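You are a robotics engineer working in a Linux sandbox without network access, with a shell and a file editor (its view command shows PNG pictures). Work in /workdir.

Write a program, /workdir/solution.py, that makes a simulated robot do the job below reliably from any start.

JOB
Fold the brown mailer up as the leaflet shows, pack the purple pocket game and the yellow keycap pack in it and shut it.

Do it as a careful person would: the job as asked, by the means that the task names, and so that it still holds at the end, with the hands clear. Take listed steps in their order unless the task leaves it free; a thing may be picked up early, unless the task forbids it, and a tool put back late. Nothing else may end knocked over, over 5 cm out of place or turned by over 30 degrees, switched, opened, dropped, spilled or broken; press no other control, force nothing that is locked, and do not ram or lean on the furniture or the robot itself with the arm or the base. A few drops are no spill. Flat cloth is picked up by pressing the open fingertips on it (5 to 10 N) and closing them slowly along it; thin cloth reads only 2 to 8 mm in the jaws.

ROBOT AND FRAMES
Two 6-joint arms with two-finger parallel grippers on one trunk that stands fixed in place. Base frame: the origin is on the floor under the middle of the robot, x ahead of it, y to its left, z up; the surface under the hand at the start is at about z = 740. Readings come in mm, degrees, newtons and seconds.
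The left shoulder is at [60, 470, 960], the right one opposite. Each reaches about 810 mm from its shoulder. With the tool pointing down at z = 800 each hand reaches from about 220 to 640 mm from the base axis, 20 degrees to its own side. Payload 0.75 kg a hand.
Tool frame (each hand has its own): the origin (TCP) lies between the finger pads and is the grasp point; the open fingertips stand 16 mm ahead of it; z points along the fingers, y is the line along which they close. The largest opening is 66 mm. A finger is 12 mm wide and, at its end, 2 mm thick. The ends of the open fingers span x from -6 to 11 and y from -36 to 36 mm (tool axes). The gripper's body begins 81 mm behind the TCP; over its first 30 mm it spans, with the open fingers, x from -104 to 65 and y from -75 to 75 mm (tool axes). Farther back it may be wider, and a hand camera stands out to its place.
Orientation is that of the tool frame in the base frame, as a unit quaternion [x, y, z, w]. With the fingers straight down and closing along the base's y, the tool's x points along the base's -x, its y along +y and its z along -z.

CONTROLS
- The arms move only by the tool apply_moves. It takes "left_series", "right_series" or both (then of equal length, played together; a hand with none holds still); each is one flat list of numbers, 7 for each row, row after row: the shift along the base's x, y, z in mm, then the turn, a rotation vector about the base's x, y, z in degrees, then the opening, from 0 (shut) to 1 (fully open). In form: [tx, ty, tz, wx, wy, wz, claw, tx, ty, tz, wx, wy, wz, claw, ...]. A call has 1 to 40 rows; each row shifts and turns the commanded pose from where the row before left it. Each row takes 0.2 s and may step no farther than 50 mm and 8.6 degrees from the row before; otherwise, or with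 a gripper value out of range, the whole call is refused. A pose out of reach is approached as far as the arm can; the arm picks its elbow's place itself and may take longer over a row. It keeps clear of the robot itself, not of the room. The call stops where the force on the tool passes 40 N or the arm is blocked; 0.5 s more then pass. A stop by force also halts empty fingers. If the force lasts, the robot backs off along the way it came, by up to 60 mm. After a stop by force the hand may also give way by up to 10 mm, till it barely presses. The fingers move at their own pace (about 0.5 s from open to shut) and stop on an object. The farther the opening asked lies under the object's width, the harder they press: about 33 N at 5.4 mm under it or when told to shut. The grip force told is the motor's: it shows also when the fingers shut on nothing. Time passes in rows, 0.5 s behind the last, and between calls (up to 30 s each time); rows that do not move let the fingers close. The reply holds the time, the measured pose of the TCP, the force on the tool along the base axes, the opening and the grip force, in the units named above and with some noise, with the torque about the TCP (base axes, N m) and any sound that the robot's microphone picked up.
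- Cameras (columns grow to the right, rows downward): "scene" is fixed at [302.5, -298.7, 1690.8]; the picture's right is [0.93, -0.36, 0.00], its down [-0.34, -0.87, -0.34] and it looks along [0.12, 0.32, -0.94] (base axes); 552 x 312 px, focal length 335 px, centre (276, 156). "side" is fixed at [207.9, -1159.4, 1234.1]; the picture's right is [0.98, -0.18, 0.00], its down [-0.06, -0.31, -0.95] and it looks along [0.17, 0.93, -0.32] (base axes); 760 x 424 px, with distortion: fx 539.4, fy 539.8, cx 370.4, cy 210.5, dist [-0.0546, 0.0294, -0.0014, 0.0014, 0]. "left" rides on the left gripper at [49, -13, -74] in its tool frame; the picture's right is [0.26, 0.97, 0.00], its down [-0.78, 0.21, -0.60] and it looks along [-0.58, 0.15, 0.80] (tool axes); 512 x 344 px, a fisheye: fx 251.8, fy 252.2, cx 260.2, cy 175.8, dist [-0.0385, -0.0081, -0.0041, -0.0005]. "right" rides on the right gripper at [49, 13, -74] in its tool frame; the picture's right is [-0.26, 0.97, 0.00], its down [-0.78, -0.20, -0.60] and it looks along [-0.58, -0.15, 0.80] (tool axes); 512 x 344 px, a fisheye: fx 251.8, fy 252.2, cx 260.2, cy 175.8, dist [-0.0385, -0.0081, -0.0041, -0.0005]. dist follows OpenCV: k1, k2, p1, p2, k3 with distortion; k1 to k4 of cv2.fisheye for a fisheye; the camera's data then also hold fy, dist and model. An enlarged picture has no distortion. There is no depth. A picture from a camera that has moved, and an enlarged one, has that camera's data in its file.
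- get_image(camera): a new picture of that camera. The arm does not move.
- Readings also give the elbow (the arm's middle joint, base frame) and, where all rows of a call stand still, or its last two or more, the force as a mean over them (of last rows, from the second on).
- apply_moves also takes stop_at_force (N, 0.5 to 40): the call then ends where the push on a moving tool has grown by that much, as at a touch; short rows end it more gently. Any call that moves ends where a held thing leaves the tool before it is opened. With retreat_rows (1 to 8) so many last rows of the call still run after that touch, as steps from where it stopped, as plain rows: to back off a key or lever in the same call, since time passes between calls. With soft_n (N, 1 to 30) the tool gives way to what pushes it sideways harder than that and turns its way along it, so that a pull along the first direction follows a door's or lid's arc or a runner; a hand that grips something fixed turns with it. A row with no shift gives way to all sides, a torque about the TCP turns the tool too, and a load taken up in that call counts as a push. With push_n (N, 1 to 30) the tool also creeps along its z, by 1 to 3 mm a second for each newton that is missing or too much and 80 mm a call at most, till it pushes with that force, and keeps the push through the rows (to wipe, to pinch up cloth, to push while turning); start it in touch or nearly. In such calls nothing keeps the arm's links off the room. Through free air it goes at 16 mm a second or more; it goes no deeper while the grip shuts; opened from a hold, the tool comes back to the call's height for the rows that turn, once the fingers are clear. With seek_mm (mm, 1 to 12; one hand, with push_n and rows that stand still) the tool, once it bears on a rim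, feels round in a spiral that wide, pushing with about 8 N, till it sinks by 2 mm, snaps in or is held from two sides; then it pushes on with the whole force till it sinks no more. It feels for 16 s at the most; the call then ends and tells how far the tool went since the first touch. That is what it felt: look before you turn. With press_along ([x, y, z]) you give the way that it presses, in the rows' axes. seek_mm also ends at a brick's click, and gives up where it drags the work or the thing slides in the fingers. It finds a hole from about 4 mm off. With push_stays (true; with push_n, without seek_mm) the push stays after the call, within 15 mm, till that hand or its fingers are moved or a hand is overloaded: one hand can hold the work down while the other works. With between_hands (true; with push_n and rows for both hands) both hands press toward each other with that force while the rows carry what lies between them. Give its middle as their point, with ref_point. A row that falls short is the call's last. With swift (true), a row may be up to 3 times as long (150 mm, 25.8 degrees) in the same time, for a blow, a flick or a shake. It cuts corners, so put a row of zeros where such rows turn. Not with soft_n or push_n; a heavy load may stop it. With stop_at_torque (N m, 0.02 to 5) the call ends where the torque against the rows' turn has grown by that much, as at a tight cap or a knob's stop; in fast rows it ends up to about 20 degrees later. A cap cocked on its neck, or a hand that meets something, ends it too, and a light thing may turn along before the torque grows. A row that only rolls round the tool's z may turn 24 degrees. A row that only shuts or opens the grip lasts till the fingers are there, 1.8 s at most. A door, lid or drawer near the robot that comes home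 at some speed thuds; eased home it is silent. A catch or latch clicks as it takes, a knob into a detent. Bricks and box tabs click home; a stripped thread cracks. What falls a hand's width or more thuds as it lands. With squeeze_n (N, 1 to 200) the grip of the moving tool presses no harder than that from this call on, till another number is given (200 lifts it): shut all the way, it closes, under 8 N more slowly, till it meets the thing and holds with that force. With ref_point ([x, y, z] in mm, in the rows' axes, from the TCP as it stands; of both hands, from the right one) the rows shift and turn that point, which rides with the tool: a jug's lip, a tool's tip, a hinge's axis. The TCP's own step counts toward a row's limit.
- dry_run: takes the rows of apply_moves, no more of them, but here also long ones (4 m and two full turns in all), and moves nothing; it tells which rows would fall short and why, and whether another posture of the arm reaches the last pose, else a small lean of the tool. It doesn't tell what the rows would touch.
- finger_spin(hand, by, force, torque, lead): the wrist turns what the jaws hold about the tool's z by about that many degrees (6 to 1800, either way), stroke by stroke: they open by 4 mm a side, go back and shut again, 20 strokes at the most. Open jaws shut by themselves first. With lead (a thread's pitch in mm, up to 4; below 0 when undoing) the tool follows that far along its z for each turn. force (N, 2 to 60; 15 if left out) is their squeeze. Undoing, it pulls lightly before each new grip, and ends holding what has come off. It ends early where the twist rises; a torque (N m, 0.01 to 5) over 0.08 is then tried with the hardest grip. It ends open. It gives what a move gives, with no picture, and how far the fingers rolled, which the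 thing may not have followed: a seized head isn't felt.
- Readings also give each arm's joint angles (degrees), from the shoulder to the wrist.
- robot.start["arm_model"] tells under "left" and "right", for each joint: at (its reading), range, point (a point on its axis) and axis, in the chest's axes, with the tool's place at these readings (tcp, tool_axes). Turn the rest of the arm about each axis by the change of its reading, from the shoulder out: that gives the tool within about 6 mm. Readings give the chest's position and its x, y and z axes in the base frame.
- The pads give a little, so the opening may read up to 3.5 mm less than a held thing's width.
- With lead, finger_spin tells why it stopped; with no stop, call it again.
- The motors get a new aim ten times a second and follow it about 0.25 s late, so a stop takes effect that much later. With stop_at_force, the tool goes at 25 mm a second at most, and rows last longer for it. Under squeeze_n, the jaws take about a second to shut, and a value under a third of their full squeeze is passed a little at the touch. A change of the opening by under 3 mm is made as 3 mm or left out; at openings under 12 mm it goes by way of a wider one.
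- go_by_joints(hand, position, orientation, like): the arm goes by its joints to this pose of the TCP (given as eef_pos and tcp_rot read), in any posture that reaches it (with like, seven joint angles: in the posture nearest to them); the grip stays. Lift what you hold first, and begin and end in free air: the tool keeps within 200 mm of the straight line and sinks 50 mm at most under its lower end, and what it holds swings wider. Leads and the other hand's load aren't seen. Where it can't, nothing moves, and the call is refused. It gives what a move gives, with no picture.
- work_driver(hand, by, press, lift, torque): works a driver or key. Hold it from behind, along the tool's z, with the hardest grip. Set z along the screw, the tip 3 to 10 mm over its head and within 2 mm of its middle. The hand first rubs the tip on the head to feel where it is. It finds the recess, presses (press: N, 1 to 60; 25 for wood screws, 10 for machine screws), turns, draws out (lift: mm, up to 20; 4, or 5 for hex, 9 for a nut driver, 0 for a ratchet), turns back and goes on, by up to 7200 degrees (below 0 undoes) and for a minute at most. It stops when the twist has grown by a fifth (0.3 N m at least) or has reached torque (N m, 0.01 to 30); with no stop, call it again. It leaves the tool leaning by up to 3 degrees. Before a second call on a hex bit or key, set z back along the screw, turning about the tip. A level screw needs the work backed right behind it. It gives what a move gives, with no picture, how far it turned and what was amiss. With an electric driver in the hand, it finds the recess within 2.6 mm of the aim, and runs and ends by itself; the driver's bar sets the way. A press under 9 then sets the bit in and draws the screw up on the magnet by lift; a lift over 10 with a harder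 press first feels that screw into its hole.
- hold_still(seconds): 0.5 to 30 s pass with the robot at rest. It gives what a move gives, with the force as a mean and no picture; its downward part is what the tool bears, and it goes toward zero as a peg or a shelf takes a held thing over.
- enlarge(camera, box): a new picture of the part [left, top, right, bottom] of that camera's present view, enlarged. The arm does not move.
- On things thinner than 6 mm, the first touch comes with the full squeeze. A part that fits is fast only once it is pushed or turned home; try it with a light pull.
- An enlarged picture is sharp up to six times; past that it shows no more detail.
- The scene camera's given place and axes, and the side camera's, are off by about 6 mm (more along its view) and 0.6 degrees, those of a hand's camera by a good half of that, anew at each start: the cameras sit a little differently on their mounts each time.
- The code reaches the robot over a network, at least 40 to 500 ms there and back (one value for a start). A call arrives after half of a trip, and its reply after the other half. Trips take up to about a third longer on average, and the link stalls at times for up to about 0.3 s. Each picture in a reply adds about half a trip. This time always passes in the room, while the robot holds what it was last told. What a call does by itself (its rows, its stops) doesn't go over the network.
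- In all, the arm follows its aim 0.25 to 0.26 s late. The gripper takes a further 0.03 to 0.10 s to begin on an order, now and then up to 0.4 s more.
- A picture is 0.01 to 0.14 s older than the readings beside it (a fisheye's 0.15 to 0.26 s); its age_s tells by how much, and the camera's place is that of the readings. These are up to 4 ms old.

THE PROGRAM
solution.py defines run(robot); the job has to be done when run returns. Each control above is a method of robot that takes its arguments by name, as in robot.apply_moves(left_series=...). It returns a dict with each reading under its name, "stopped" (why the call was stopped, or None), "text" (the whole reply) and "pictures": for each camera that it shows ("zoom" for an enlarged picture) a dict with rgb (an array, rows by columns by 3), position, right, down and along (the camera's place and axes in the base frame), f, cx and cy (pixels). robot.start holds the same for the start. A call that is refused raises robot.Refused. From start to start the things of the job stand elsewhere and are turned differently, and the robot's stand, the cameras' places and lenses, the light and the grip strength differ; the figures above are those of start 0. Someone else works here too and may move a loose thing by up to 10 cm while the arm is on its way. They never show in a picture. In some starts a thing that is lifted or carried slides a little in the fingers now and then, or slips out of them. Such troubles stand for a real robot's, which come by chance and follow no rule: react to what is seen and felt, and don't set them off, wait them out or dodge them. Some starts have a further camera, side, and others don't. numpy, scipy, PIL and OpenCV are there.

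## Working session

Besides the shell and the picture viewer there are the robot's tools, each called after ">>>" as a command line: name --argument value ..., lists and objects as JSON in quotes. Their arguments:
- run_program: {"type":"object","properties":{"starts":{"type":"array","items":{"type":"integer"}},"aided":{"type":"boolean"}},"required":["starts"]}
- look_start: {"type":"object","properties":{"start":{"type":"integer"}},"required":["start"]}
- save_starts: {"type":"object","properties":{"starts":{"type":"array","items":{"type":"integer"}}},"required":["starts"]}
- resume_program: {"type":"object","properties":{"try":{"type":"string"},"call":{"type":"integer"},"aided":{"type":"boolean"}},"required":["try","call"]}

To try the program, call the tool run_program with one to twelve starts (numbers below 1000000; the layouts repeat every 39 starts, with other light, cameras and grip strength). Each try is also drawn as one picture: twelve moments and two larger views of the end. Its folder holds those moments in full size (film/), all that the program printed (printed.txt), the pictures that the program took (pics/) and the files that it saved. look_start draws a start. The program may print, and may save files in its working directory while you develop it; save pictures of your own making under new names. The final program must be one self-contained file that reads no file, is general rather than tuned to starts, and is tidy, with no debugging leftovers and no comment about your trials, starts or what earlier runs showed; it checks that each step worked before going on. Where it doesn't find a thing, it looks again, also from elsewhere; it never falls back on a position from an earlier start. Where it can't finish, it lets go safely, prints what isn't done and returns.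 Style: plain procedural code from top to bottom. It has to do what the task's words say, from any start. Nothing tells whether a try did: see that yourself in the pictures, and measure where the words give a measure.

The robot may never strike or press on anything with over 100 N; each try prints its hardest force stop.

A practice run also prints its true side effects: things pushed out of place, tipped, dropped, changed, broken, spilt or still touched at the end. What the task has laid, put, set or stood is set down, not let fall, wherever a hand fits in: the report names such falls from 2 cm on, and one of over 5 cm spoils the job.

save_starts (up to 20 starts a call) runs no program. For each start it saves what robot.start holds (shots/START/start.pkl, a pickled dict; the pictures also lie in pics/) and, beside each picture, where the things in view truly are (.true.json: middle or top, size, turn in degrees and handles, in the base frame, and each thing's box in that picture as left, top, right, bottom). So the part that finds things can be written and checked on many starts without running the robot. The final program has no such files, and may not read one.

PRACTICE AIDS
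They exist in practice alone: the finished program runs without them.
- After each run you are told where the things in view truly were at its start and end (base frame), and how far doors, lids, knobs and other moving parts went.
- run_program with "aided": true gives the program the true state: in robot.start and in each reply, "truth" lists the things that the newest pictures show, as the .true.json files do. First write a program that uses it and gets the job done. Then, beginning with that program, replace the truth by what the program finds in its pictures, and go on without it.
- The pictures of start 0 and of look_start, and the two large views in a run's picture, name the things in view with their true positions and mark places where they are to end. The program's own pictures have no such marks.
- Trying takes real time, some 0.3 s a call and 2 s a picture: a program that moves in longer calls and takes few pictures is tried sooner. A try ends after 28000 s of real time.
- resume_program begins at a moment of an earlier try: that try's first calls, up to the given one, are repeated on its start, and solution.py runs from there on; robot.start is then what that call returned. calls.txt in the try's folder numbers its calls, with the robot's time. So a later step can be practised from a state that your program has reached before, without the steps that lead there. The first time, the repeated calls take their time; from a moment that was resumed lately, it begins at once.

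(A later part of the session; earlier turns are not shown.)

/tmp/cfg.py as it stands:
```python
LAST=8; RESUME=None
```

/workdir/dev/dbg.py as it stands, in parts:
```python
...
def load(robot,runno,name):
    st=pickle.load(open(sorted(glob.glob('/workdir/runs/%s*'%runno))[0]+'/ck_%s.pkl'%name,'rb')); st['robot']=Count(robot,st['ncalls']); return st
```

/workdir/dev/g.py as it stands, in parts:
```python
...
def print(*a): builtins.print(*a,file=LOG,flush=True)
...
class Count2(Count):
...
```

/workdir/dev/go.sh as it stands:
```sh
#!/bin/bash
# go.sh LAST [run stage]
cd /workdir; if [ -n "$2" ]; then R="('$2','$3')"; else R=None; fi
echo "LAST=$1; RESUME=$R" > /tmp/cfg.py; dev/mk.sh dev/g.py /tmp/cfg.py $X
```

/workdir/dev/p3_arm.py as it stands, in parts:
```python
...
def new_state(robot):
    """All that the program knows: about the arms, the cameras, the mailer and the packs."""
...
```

```bash
cd /workdir/dev; cat p6*.py; cat g.py; cat mk.sh; cat dbg.py
```

```text
# ---------------------------------------------------------------- raising a flat panel

def hook_pose(name, spot, rotation, angle, opening):
    """The inner finger stands on the spot; the hand is turned about it like the panel."""
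    panel = PANELS[name]
    return finger_at((*spot, CARD - 1), turn(panel["axis"] * angle) @ rotation, opening, panel["outward"])


def hook(state, hand, name):
    """Creases a flat panel a little: one fingertip pins the card by the crease, the other lifts the free edge."""
    s, outward, gap = SIDE[hand], PANELS[name]["outward"], 6
    edge, angles = {"wing": ((171, s * 119.5), (0, -15, 0)), "front": ((-109.5, s * 45), (10, 0, -90)),
                    "inner": ((-4, s * 201.7), (0, -10, 180))}[name.split()[-1]]
    spot, rotation = np.array(edge) + outward[:2] * (gap - WIDEST), lean(hand, *angles)
    flat = hook_pose(name, spot, rotation, -2.6, WIDEST)
    travel(state, hand, *[at(state, shifted(flat, (0, s * out, up)), WIDEST) for out, up in ((20, 110), (0, 30))])
    press_down(state, hand, flat, WIDEST, (0, 0, -18))
    work(state, hand, [at(state, shifted(flat, -outward * gap / 2 * part), 15, (0, 0, -18))
                       for part in (0, 0.3, 0.6, 1, 1)], squeeze_n=13)
    if width(state, hand) < 40:
        raise Blocked()
    poses = [hook_pose(name, spot, rotation, angle, width(state, hand)) for angle in steps(-2.6, 29, count=11)]
    work(state, hand, [at(state, pose, 15, (0, 0, -15)) for pose in poses])
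    rest(state, 4)
    if width(state, hand) < 40:
        raise Blocked()
    state["folds"][name] = 12
    poses = [hook_pose(name, spot, rotation, angle, WIDEST) for angle in steps(29, 29, -2.6, count=4)]
    path = [at(state, pose, WIDEST, (0, 0, -6)) for pose in poses]
    path += [at(state, shifted(flat, (0, 0, up)), WIDEST) for up in (0, 3, 8, 20, 45, 75, 105)]
    work(state, hand, path, squeeze_n=200)


def lift_edge(state, hand, kind, name):
    """Sees to it that a finger fits under the panel's free edge."""
    do_step(state, hand, kind, hook, {name: (3, 110)}, [{}])


# ---------------------------------------------------------------- the back and front walls

def wing_grip(hand, back, wing, reach):
    """Jaws astride the hand's own lid wing, with the tips that far from its crease."""
    grip = frame((178, SIDE[hand] * (72.3 + reach), CARD / 2), rz(-SIDE[hand] * 24) @ lean(hand, 90) @ rz(180))
    return panel_frames({"back": back, hand + " wing": wing})[hand + " wing"] @ grip


def swing_back(state, hand, name):
    """Takes the lid by its raised wing, swings it up with the back wall, and on over the base."""
    def grip(back, wing, reach=22, opening=0):
        return at(state, wing_grip(hand, back, wing, reach), opening)

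    def scoop(v, z, opening):
        return at(state, finger_at((178, SIDE[hand] * v, z), wing_grip(hand, 0, 43, 0)[:3, :3], opening, (0, 0, 1)), opening)

    lift_edge(state, hand, "side", hand + " wing")
    travel(state, hand, at(state, frame((150, SIDE[hand] * 130, 120), lean(hand, 10, 0, 60)), 44),
           scoop(140, 60, 44), scoop(134, 20, 44), step=20)
    path = [scoop(*key) for key in steps((134, 20, 44), (130, 4, 44), (113, 3.5, 44), (104, 6, 34), (94, 10.5, 16), count=4)]
    work(state, hand, path + [grip(0, 43)] * 4, squeeze_n=20)
    if width(state, hand) < 1:
        raise Blocked()
    work(state, hand, [grip(*key) for key in steps((0, 43), (30, 30), (60, 10), (90, 0))])
    if width(state, hand) < 1:
        raise Blocked()
    state["folds"].update({"back": 85, "lid": 5})
    slide(state, work_place(state, [hand], 218, 80), wing_grip(hand, 90, 0, 22))
    look(state, HANDS)
    work(state, hand, [grip(*key) for key in steps((90, 0), (110, 0), (130, 0), (148, -3))])
    rest(state, 4)
    work(state, hand, [grip(*key) for key in steps((148, -3), (88, -6), count=10)])
    work(state, hand, [grip(88, 0, reach, 40) for reach in (22, 22, 22, 35, 50, 70, 90, 120)], squeeze_n=200)
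    state["folds"].update({"lid": 0, hand + " wing": 4})


OVERBEND = [(146, 8), (152, 14), (156, 19), (159, 23)]      # angle aimed at and force that set a wall upright


def press_back(state, hand, name):
    """Pushes the back wall far over with the fingertips, so that it springs back to upright."""
    def push(angle, clear=0, force=0):
        rotation = lean(hand, np.interp(angle, (90, 140), (60, 30)), np.interp(angle, (90, 140), (24, 16)), -90)
        return at(state, against({"back": angle}, "back", (102, s * 58), rotation, clear), 0, (0, 0, -force))

    s, now = SIDE[hand], state["folds"]["back"]
    travel(state, hand, row(shifted(push(now, 10)[0], (0, s * 110, 50))), push(now, 10))
    path = [push(*key) for key in steps((now, 10), (now, 0), count=3) + steps((now, 0), (115, 0), (138, 0))]
    work(state, hand, path + [push(angle, 0, force) for angle, force in OVERBEND for _ in range(2)])
    rest(state, 4)
    keys = steps((159, 0, 23), (140, 0, 0), count=3) + steps((140, 0, 0), (110, 0, 0), (88, 10, 0), count=5)
    path = [push(*key) for key in keys]
    work(state, hand, path + [row(shifted(path[-1][0], (0, s * out, 0.4 * out))) for out in (20, 50, 80, 110)])
    state["folds"].update({side + " back ear": -12 for side in HANDS})


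def press_front(state, hand, name):
    """Gets one finger under the front wall's raised edge and pushes the wall far over, near the holding hand."""
    def by_edge(angle, depth, out=0, up=0):
        point = on_panel({"front": angle}, "front", (-109.5, v, 0)) + rotation[:, 2] * depth + (-out, 0, up)
        return at(state, finger_at(point, rotation, 50, (1, 0, 0)), 50)

    def by_face(radius, angle, opening, force=0):
        point = on_panel({"front": angle}, "front", (-52.5 - radius, v, 0))
        return at(state, finger_at(point, rotation, opening, (1, 0, 0)), opening, (0, 0, -force))

    lift_edge(state, hand, "side", name)
    rotation, v, now = lean(hand, 25, -15, -90), -SIDE[hand] * 50, min(state["folds"]["front"], 70)
    travel(state, hand, by_edge(now, 7, 8, 90), by_edge(now, 7, 8, 30), by_edge(now, 8, 8))
    keys = steps((now, 8, 8), (now, 8, 0), count=2) + steps((now, 8, 0), (max(now, 45), 7, 0), (72, 13, 0), count=8)
    path = [by_edge(*key) for key in keys]
    path += [by_face(*key) for key in steps((44, 75, 50), (46, 120, 30), (50, 140, 24), count=7)]
    work(state, hand, path + [by_face(50, angle, 24, force) for angle, force in OVERBEND for _ in range(2)])
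    rest(state, 4)
    keys = steps((50, 159, 24, 23), (48, 141, 28, 0), count=3) + steps((48, 141, 28), (46, 110, 40), (50, 80, 50), count=5)
    path = [by_face(*key) for key in keys]
    work(state, hand, path + [row(shifted(path[-1][0], (0, 0, up)), 50) for up in (15, 35, 60)])
    state["folds"].update({side + " front ear": -8 for side in HANDS})


# ---------------------------------------------------------------- ears and wings

def astride(hand, sign, inner, outer, v, z, tilt=66, trail=0):
    """Jaws from the side about the front (-1) or back (1) wall; the tips stand inner and outer mm inside it."""
    yaw = 7 + 0.4 * trail if sign < 0 else -0.6 * trail
    rotation = rz(SIDE[hand] * yaw) @ lean(hand, tilt, 0, -90)
    return finger_at((sign * (52.5 - inner), SIDE[hand] * v, z), rotation, inner - outer, (sign, 0, 0)), inner - outer


def fold_in(state, hand, name):
    """Sweeps an ear or a wing inward and pinches it against its wall, so that it springs back to square."""
    def key(inner, outer, v, z, *more):
        return at(state, *astride(hand, sign, inner + slant * z, outer + slant * z, crease + v, z, *more))

    sign = -1 if "front" in name else 1
    if "ear" in name:
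        crease, slant, first, radii, heights, tilts = 81.5, 0, -30, (41, 33), (17, 38), (50, 66)
    else:
        crease, slant, first, radii, heights, tilts = 73.8, -0.035, -10, (35, 37), (96, 108), (60, 66)
    arc = []
    for angle in range(first, 91, 10):
        radius, z, tilt, trail, opening = (np.interp(angle, (35, 90), ends)
                                           for ends in (radii, heights, tilts, (15, 0), (20, radii[1] + 15)))
        inner = radius * np.sin(np.radians(angle))
        arc.append((inner, inner - opening, radius * np.cos(np.radians(angle)), z, tilt, trail))
    (inner, outer, _, low, *slope), high = arc[0], heights[1]
    inner, outer = min(inner - 1.5, -14), min(outer - 1.5, -34)
    travel(state, hand, key(inner, outer, 100, low + 40, *slope), key(inner, outer, radii[0] + 8, low + 3, *slope))
    pinch = steps(arc[-1][:3], (31, -14, -11.5), (25, -6, -21.5), (19, -1.5, -28.5), (12.3, -1.5, -29.5), count=3)
    steer(state, hand, [key(*values) for values in arc], 3)
    work(state, hand, [key(*values, high) for values in pinch])
    rest(state, 4)
    loosen = steps(pinch[-1], (26, -1.5, -25.5), (33, -1.5, -9.5), (33, -1.5, 2.5), (30, -4, 28.5), count=3)
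    path = [key(*values, high) for values in loosen]
    work(state, hand, path + [key(30, -4, 60, high + 12), key(30, -4, 92, high + 30)])


# ---------------------------------------------------------------- the double side walls

CARRY_KEYS = [(0, 1, 15, 0, 48), (3, 5, 21, 0, 50), (15, 9, 24, 0, 54), (35, 14, 28, 10, 56), (60, 23, 32, 45, 52),
              (80, 31, 36, 60, 45), (88, 40, 38, 56, 32)]                # outer, top, inner, opening, tilt
ROLL_KEYS = [(90, 48, 40, 42, 24), (90, 68, 36, 44, 16), (90, 92, 34, 48, 11),       # outer, top, inner, way along it, tilt
             (90, 96, 44, 50, 9)]
AGAIN_KEYS = [(50, 50, 50, 40, 60), (70, 52, 50, 40, 40), (90, 58, 50, 42, 18)]


def side_pose(hand, upper, opening, tilt):
    """The upper, later inner, fingertip stands at (v, z) of the hand's own side."""
    s = SIDE[hand]
    rotation = lean(hand, tilt, np.interp(tilt, (11, 18, 30), (-30, -22, -8)))
    point = (np.interp(tilt, (9, 18), (11, -1)), s * upper[0], upper[1])
    return finger_at(point, rotation, opening, rx(-s * tilt) @ (0, s, 0)), opening


def inner_spot(outer, top, inner, along):
    """(v, z) of a point on the inner wall's outer face, that far from its crease."""
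    return on_panel({"left outer": outer, "left top": top, "left inner": inner}, "left inner", (0, 147.1 + along, 0))[1:]


def carry_pose(hand, outer, top, inner, opening, tilt):
    """The upper finger bears the inner wall's free edge, and further on its face."""
    slope = np.radians(max(outer + top + inner, 113 - tilt))
    tip = inner_spot(outer, top, inner, 54.6) - 12 * np.array([np.cos(slope), np.sin(slope)])
    return side_pose(hand, tip, opening, tilt)


def roll_pose(hand, outer, top, inner, along, tilt):
    """One fingertip backs the outer wall, the other bears on the inner wall."""
    upper = inner_spot(outer, top, inner, along)
    normal = np.array([np.sin(np.radians(outer)), -np.cos(np.radians(outer))])
    opening = (((83.2, 1.5) - upper) @ normal + 1.5) / np.sin(np.radians(outer + tilt))
    return side_pose(hand, upper, opening, tilt)[0], opening


def raise_side(state, hand):
    """Gets the fingers under the inner wall's edge and carries it up and over, with the outer wall between them."""
    lift_edge(state, hand, "floor", hand + " inner")
    travel(state, hand, at(state, *side_pose(hand, (215, 70), 0, 46)), at(state, *side_pose(hand, (212, 12), 0, 46)))
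    poses = [side_pose(hand, key[:2], 0, key[2]) for key in steps((212, 12, 46), (207, 5, 47), (196, 4, 48), count=3)]
    poses += [carry_pose(hand, *key) for key in steps(*CARRY_KEYS[:4], count=4) + steps(*CARRY_KEYS[3:], count=5)]
    work(state, hand, [at(state, *pose) for pose in poses])
    return [ROLL_KEYS[0]] + steps(*ROLL_KEYS, count=4)


def retake_side(state, hand):
    """Sets the jaws about a side that has sprung back half rolled."""
    pose, _ = roll_pose(hand, *AGAIN_KEYS[0])
    travel(state, hand, *[at(state, pose @ frame((0, 0, -back)), WIDEST) for back in (90, 45)])
    work(state, hand, [at(state, pose @ frame((0, 0, -back)), WIDEST) for back in (30, 15, 5, 0)])
    return steps(*AGAIN_KEYS, *ROLL_KEYS[2:], count=4)


def pinch_side(state, hand, pose):
    """Squeezes a rolled side, afresh as long as its tabs drag on the floor, then wipes them down into their slots."""
    for _ in range(5):
        work(state, hand, [at(state, pose)] * 3, squeeze_n=200)
        if width(state, hand) < 10.5:
            break
        work(state, hand, [at(state, pose, width(state, hand) + 7)] * 3)
    keys = [(0, 0)] * 3 + steps((0, 0), (1, 10), (3, 14), (4.5, 17), (4.5, 17), count=3)
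    work(state, hand, [at(state, shifted(pose, (0, 0, -down)), 0, (0, 0, -force)) for down, force in keys], squeeze_n=12)
    path = [at(state, shifted(pose, (0, 0, up)), 24) for up in (-5, -5, 0, 8, 25, 45, 65, 90)]
    work(state, hand, path, squeeze_n=200)


def roll_side(state, hand):
    """Raises the outer wall, and rolls its top and the inner wall over the ears."""
    keys = retake_side(state, hand) if state["folds"].get(hand + " top", 0) > 42 else raise_side(state, hand)
    steer(state, hand, [at(state, *roll_pose(hand, *key)) for key in keys], 4)
    jaws = inverse(on_table(state["place"])) @ hand_pose(state, hand)
    inner_tip = carry(jaws, (0, -SIDE[hand] * width(state, hand) / 2, 0))
    along = np.clip(np.linalg.norm(inner_tip[1:] - (SIDE[hand] * 78, 58)), 40, 51)
    keys = steps((90, 96, 44, along, 9), (90, 85, 80, along - 2, 7), (90, 72, 108, along - 2.5, 5.5), count=5)
    work(state, hand, [at(state, *roll_pose(hand, *key)) for key in keys])
    pinch_side(state, hand, roll_pose(hand, *keys[-1])[0])


def pinch_again(state, hand):
    """Sets the jaws over a side that stands but has not locked."""
    pose = roll_pose(hand, 90, 72, 108, 46, 3)[0]
    travel(state, hand, *[at(state, shifted(pose, (0, 0, up)), 44) for up in (100, 60)])
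    work(state, hand, [at(state, shifted(pose, (0, 0, up)), 44) for up in (45, 30, 15, 5, 0)])
    pinch_side(state, hand, pose)


def side_choices(hand):
    names = [hand + " " + name for name in ("outer", "top", "inner")]
    return [dict(zip(names, angles)) for angles in
            ((90, 87, 92), (0, 0, 0), (0, 1, 13), (20, 5, 15), (45, 20, 20), (50, 50, 50), (66, 55, 55))]


# ---------------------------------------------------------------- the lid

def flap_grip(hand, back, flap, reach):
    """Jaws astride the tuck flap from the hand's own side, with the tips that far inside its edge."""
    grip = frame((240, SIDE[hand] * 67.2, CARD / 2), rz(-SIDE[hand] * 30) @ lean(hand, 90) @ rz(180))
    return panel_frames({"back": back, "flap": flap})["flap"] @ grip @ frame((0, 0, reach))


def fold_flap(state, hand, name):
    def grip(flap, reach=17, opening=0):
        return at(state, flap_grip(hand, upright, flap, reach), opening)

    upright, now = state["folds"]["back"] + state["folds"].get("lid", 0), state["folds"].get("flap", 0)
    travel(state, hand, grip(now, -70, 30), grip(now, -15, 30))
    work(state, hand, [grip(now, reach, 30) for reach in (-5, 5, 12, 17)] + [grip(now)] * 4, squeeze_n=10)
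    if width(state, hand) < 1:
        raise Blocked()
    work(state, hand, [grip(flap) for flap in steps(now, 122, count=20)])
    rest(state, 4)
    work(state, hand, [grip(flap) for flap in steps(122, 72, count=8)])
    work(state, hand, [grip(72, reach, 26) for reach in (17, 17, 10, 0, -15, -40, -70)], squeeze_n=200)


CORNER_KEYS = [(0, 66, 35, -8, 13, 30), (14, 78, 35, 8, 7, 28), (25, 80, 35, 15, 0, 26), (45, 92, 35, 20, 0, 18),
               (54, 112, 34, 20, 0, 12), (69, 111, 29, 20, 0, 12), (70, 80, 22, 20, 0, 12), (75, 76, 15, 20, 0, 12)]


def corner_pose(hand, lid, flap, ahead, behind, clear, tilt):
    """One fingertip on the lid behind the flap's crease, the other ahead of it on the flap; and their joint force."""
    frames = panel_frames({"back": 89, "lid": lid, "flap": flap})
    rear = carry(frames["lid"], (211.2 - behind, -SIDE[hand] * 12, -clear))
    front = carry(frames["flap"], (211.2 + ahead, -SIDE[hand] * 12, 0))
    chord = rear - front
    pitch = ry(np.degrees(np.arctan2(-chord[2], chord[0])))
    on_flap = max(flap - 66, 0) / ahead
    on_lid = (6.0 * (11 + 0.41 * lid) - on_flap * (101.7 * np.cos(np.radians(flap)) + ahead)) / (101.7 - behind)
    force = on_flap * frames["flap"][:3, 2] + max(on_lid, 0) * frames["lid"][:3, 2]
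    middle = (rear + front) / 2 + pitch[:, 2] * 6 * np.sin(np.radians(tilt))
    return frame(middle, pitch @ lean(hand, tilt, 0, -90)), np.linalg.norm(chord), force


def tuck_flap(state, hand):
    """Brings the lid down with its flap bent in behind the front wall, and lets the flap spring against that wall."""
    pose, opening, _ = corner_pose(hand, *CORNER_KEYS[0])
    hold(state, OTHER[hand], "edge")
    travel(state, hand, *[at(state, shifted(pose, shift), opening) for shift in ((0, SIDE[hand] * 150, 30), (0, 0, 18))])
    travel(state, hand, at(state, shifted(pose, (0, 0, 4)), opening), step=10)
    steer(state, hand, [at(state, *corner_pose(hand, *key)) for key in steps(*CORNER_KEYS)])


def shut_lid(state, hand, name):
    """Tucks the flap in, unless it is in already, and presses the lid home."""
    def on_lid(lid, pitch, force):
        point = on_panel({"back": 89, "lid": lid}, "lid", (191.2, -SIDE[hand] * 12, -1.5))
        return at(state, finger_at(point, ry(pitch) @ lean(hand, 14, 0, -90), 26, (-1, 0, 0)), 26, (0, 0, -force))

    start = (76, -35, 3)
    if folded(state, {"lid": (58, 100), "flap": (85, 120)}):
        start = (state["folds"]["lid"] - 5, -15, 0)
        travel(state, hand, *[row(shifted(on_lid(*start)[0], (0, 0, up)), 26) for up in (70, 10)])
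    else:
        tuck_flap(state, hand)
    release(state)
    steer(state, hand, [on_lid(*key) for key in steps(start, (82, 0, 3), (90, 8, 4), count=5)], 5, 9)
    work(state, hand, [on_lid(91, 8, force) for force in (6, 6, 6, 9, 9, 9)])
    rest(state, 4)
    top = on_lid(91, 8, 0)[0]
    work(state, hand, [row(shifted(top, (0, SIDE[hand] * up / 3, up)), 26) for up in (0, 8, 25, 50, 80)])


# ---- dev runner
import traceback,builtins
LOG=open('log.txt','w'); ACTS=[]
def print(*a): builtins.print(*a,file=LOG,flush=True)
_look,_do,_find,_slide=look,do_step,find_pack,slide
def fresh(st):
    r=st['robot'].last
    return r if r and 'truth' in r else None
class Count2(Count):
    last=None; seen={}
    def __getattr__(s,name):
        f=Count.__getattr__(s,name)
        def g(**k):
            r=f(**k)
            if 'truth' in r: s.last=r; s.seen.update(tdict(r))
            if 'left_width' in r and S: OUT.setdefault('trace',{})[s.n]=(name,[h for h in HANDS if h+'_series' in k],{h:(forward(S[0]['arm'][h],np.array(r[h+'_joint angles'],float)[JOINTS])[0],r[h+'_width'],r[h+'_force']) for h in HANDS},angs(r),trueplace(r) if 'truth' in r and 'brown mailer' in tdict(r) else None,r.get('stopped'),r.get('heard'),S[0].get('place'))
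            return r
        return g
S=[]
def tnow(st):
    T=st['robot'].seen
    return {n.replace(' wall top',' top').replace(' wall','').replace('lid wing','wing').replace('tuck ',''):x['now'] for n,x in T.items() if 'now' in x}
def sh(n): return ''.join(w[0] for w in n.split()) if ' ' in n else n[:2].upper()
LV=[None]; _tv=take_views; _held=held_pack
def take_views(st,hands): LV[0]=_tv(st,hands); return LV[0]
def held_pack(st,hand,name,grip):
    g=_held(st,hand,name,grip); f,v=st['dev']; d=g@inverse(grip); d=inverse(d); T=[x for n,x in st['robot'].seen.items() if n.endswith(name) and 'goal' not in n]
    print('  held',name[:3],'h',f['hits'],'shift',d[:3,3],turn_vector(d[:3,:3]),'est-true',T and carry(f['pose'],(0,0,8.5))-T[0]['centre'],T and T[0].get('tilt'),'@%d'%st['robot'].n)
    OUT['held%d'%st['robot'].n]={'views':slim([v]),'pose':hand_pose(st,hand),'grip':grip,'name':name,'true':T,'place':st['place'],'folds':dict(st['folds'])}
    return g
def look(st,hands,choices=({},)):
    st['robot'].seen={}; before=(st['place'],dict(st['folds']))
    try: _look(st,hands,choices); views=LV[0]; st['nlook']=st.get('nlook',0)+1
    except Stuck: print('  look FAILED hits',st['fitted']['hits']); raise
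    T=st['robot'].seen; txt=''
    if 'brown mailer' in T:
        m=T['brown mailer']; tp=np.array([*m['centre'][:2],m['yaw']+90.]); now=tnow(st); names={n for c in choices for n in c}
        txt='d%s t%s '%((st['place']-tp).round(1),m.get('tilt'))+' '.join('%s %d/%d'%(sh(n),st['folds'].get(n,0),a) for n,a in now.items() if n in names or abs(a-st['folds'].get(n,0))>3.5)
    else: tp,now=st['place'],{}; txt=' '.join('%s %d'%(sh(n),st['folds'].get(n,0)) for n in {n for c in choices for n in c})
    OUT['look%d'%st['nlook']]={'views':slim(views),'truth':tp,'now':now,'choices':choices,'place':st['place'],'folds':dict(st['folds']),'before':before}
    print('  L%d'%st['nlook'],st['place'].round().astype(int),'h%d'%st['fitted']['hits'],txt)
    return views
def do_step(st,hand,kind,action,wanted,choices):
    def act(*a):
        print(action.__name__,a[1][0],a[2],'@%d'%st['robot'].n); ACTS.append(action.__name__+':'+sh(a[2])); action(*a)
    return _do(st,hand,kind,act,wanted,choices)
_rs,_pa=roll_side,pinch_again
def roll_side(st,h): print('roll_side',h,'@%d'%st['robot'].n); ACTS.append('roll:'+h); _rs(st,h)
def pinch_again(st,h): print('pinch_again',h,'@%d'%st['robot'].n); ACTS.extend(['again:'+h]*2); _pa(st,h)
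def slide(st,goal,also=None):
    print('slide',st['holder'][0][0],goal.round()); return _slide(st,goal,also)
def find_pack(st,name,views,near=None):
    ok=_find(st,name,views,near); T=[x for n,x in st['robot'].seen.items() if n.endswith(name) and 'goal' not in n]
    p=st['packs'].get(name)
    print('  pack',name[:3],ok,p,'%.2f'%st['dev'][0],st['dev'][1],'true',T and (T[0]['centre'],(T[0]['yaw']+90)%180)); st['npack']=st.get('npack',0)+1
    OUT['pack%d'%st['npack']]={'views':slim(views),'near':near,'name':name,'true':T,'st':{k:(dict(st[k]) if k!='place' else st[k]) for k in('place','folds','packs')}}
    return ok
def run(robot):
    global LAST
    if robot.start['clock']>1:
        found=[]
        for f in sorted(glob.glob('/workdir/runs/*/log.txt'))[::-1]:
            for l in open(f):
                if l.startswith('CK') and abs(float(l.split()[-1])-robot.start['clock'])<4: found.append((f.split('/')[-2],l.split()[1]))
        cands=[(load(robot,*c),c) for c in found]
        st,c=min(cands,key=lambda x:np.abs(np.subtract(x[0]['reply']['left_joint angles']+x[0]['reply']['right_joint angles'],robot.start['left_joint angles']+robot.start['right_joint angles'])).sum()+abs(x[0]['reply']['clock']-robot.start['clock']))
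        print('resumed',c); st.setdefault('clicks',0); st['robot']=Count2(robot,st['ncalls']); first=int(c[1])+1
        if LAST<0: LAST=min(first-LAST-1,8)
    else: st=new_state(Count2(robot)); first=0
    S.append(st)
    try:
        for k in range(first,LAST+1):
            JOB[k][1](st); ck(st,str(k))
            if k==0: print('edge',st['edge'],'room',[work_place({**st,'place':[999]},[h],0,150)[0]+150 for h in HANDS])
        end='DONE'
    except Exception: print(traceback.format_exc()[-900:]); end='FAILED in %d: '%k+traceback.format_exc().splitlines()[-1][-90:]
    finally: dump()
    builtins.print(end,'retries',{a:ACTS.count(a) for a in ACTS if ACTS.count(a)>1},list(st['lenses']),st.get('lead'))
#!/bin/bash
cd /workdir; cat dev/p[0-9]_*.py dev/dbg.py "$@" > solution.py; python3 -m py_compile solution.py


import pickle,glob,os,time
OUT={}
np.set_printoptions(suppress=True,linewidth=200,precision=1)
def tdict(r):
    t=r['truth']; t=t if isinstance(t,list) else t['things']
    return {x['name'].replace('brown mailer ',''):x for x in t}
SHORT={'front wall':'F','back wall':'B','lid':'L','tuck flap':'T'}
for _h in('left','right'):
    for _n,_s in(('front ear','fe'),('back ear','be'),('outer wall','o'),('wall top','t'),('inner wall','i'),('lid wing','w')): SHORT[_h+' '+_n]=_h[0]+_s
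def angs(r):
    if 'truth' not in r: return ''
    T=tdict(r); m=T.get('brown mailer',{})
    return '%s %s t%s '%(np.array(m.get('centre',[0])).astype(int),m.get('yaw',-90)+90,m.get('tilt'))+' '.join('%s:%d'%(s,T[n]['now']) for n,s in SHORT.items() if n in T and abs(T[n]['now'])>0.6)
def trueplace(r):
    T=tdict(r); m=T['brown mailer']
    return np.array([*m['centre'][:2],m['yaw']+90.])
def dump(): pickle.dump(OUT,open('out.pkl','wb'))
def slim(views): return [{k:v[k] for k in('picture','camera','name','angles','doubt')} for v in views]
def rp(st,tag,h,short=False):
    Mi=inverse(on_table(st['place'])); H=Mi@hand_pose(st,h); w=st['reply'][h+'_width']
    print(tag.ljust(6),h[0],carry(H,(0,w/2,0)).round().astype(int),carry(H,(0,-w/2,0)).round().astype(int),'w',w,st['reply'][h+'_grasp_force'],'f',np.round(st['reply'][h+'_force']).astype(int),'' if short else angs(st['reply']),st['reply']['stopped'] or '')
class Count:
    def __init__(s,robot,n=0): s.r=robot; s.n=n; s.start=robot.start; s.Refused=robot.Refused
    def __getattr__(s,name):
        f=getattr(s.r,name)
        def g(**k):
            s.n+=1; r=f(**k)
            if r.get('stopped'): print('   STOP',s.n,r['stopped'][:90])
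            if r.get('heard'): print('   HEARD',s.n,r['heard'])
            return r
        return g
def ck(st,name):
    d={k:v for k,v in st.items() if k!='robot'}; d['ncalls']=st['robot'].n
    pickle.dump(d,open('ck_%s.pkl'%name,'wb')); print('CK',name,st['robot'].n,'t',st['reply'].get('clock'))
def load(robot,runno,name):
    st=pickle.load(open(sorted(glob.glob('/workdir/runs/%s*'%runno))[0]+'/ck_%s.pkl'%name,'rb')); st['robot']=Count(robot,st['ncalls']); return st
```

```bash
cd /workdir; for d in shots/*; do echo -n "$(basename $d):$(ls $d/pics | grep -c side.png) "; done; echo; ls runs | tail -5; df -h . | tail -1
```

```text
0:1 1:1 10:1 11:1 12:1 13:1 14:1 15:1 16:1 17:1 18:1 19:1 2:1 20:1 21:1 22:1 23:1 24:1 25:1 26:1 27:1 28:1 29:1 3:1 30:1 31:1 32:1 33:1 34:1 35:1 36:1 37:1 38:1 4:1 5:1 6:1 7:1 8:1 9:1 
081_start121
081_start146
081_start147
081_start155
082_start155
/dev/vda        252G  8.3G   73G  11% /
```

>>> save_starts --starts '[156,157,158,159,160,161,162,163,164,165,166,167,168,169,170,171,172,173,174,175]'

```text
shots/156: start.pkl, pics/000_scene.true.json, pics/000_right.true.json, pics/000_left.true.json, pics/000_side.true.json
shots/157: start.pkl, pics/000_scene.true.json, pics/000_right.true.json, pics/000_left.true.json, pics/000_side.true.json
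shots/158: start.pkl, pics/000_scene.true.json, pics/000_right.true.json, pics/000_left.true.json, pics/000_side.true.json
shots/159: start.pkl, pics/000_scene.true.json, pics/000_right.true.json, pics/000_left.true.json, pics/000_side.true.json
shots/160: start.pkl, pics/000_scene.true.json, pics/000_right.true.json, pics/000_left.true.json, pics/000_side.true.json
shots/161: start.pkl, pics/000_scene.true.json, pics/000_right.true.json, pics/000_left.true.json, pics/000_side.true.json
shots/162: start.pkl, pics/000_scene.true.json, pics/000_right.true.json, pics/000_left.true.json, pics/000_side.true.json
shots/163: start.pkl, pics/000_scene.true.json, pics/000_right.true.json, pics/000_left.true.json, pics/000_side.true.json
shots/164: start.pkl, pics/000_scene.true.json, pics/000_right.true.json, pics/000_left.true.json, pics/000_side.true.json
shots/165: start.pkl, pics/000_scene.true.json, pics/000_right.true.json, pics/000_left.true.json, pics/000_side.true.json
shots/166: start.pkl, pics/000_scene.true.json, pics/000_right.true.json, pics/000_left.true.json, pics/000_side.true.json
shots/167: start.pkl, pics/000_scene.true.json, pics/000_right.true.json, pics/000_left.true.json, pics/000_side.true.json
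shots/168: start.pkl, pics/000_scene.true.json, pics/000_right.true.json, pics/000_left.true.json, pics/000_side.true.json
shots/169: start.pkl, pics/000_scene.true.json, pics/000_right.true.json, pics/000_left.true.json, pics/000_side.true.json
shots/170: start.pkl, pics/000_scene.true.json, pics/000_right.true.json, pics/000_left.true.json, pics/000_side.true.json
shots/171: start.pkl, pics/000_scene.true.json, pics/000_right.true.json, pics/000_left.true.json, pics/000_side.true.json
shots/172: start.pkl, pics/000_scene.true.json, pics/000_right.true.json, pics/000_left.true.json, pics/000_side.true.json
shots/173: start.pkl, pics/000_scene.true.json, pics/000_right.true.json, pics/000_left.true.json, pics/000_side.true.json
shots/174: start.pkl, pics/000_scene.true.json, pics/000_right.true.json, pics/000_left.true.json, pics/000_side.true.json
shots/175: start.pkl, pics/000_scene.true.json, pics/000_right.true.json, pics/000_left.true.json, pics/000_side.true.json
```

```bash
cd /workdir/dev; python3 - <<'E'
s=open('g.py').read()
s=s.replace("""    else: st=new_state(Count2(robot)); first=0
""","""    else:
        if NOSIDE and int(robot.start['left_eef_pos'][0]*10)%NOSIDE==0: robot.start['pictures'].pop('side',None)
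        st=new_state(Count2(robot)); first=0
""").replace("S=[]\n","S=[]; NOSIDE=2\n")
open('g.py','w').write(s)
E
./go.sh 8; python3 - <<'E'
import pickle
for s in range(156,176):
    d=pickle.load(open('/workdir/shots/%d/start.pkl'%s,'rb')); print(s,s%39,int(d['left_eef_pos'][0]*10)%2==0,end=' | ')
E
```

```text
156 0 False | 157 1 False | 158 2 True | 159 3 False | 160 4 True | 161 5 True | 162 6 True | 163 7 True | 164 8 False | 165 9 True | 166 10 True | 167 11 True | 168 12 True | 169 13 False | 170 14 False | 171 15 True | 172 16 True | 173 17 True | 174 18 False | 175 19 False | 
```

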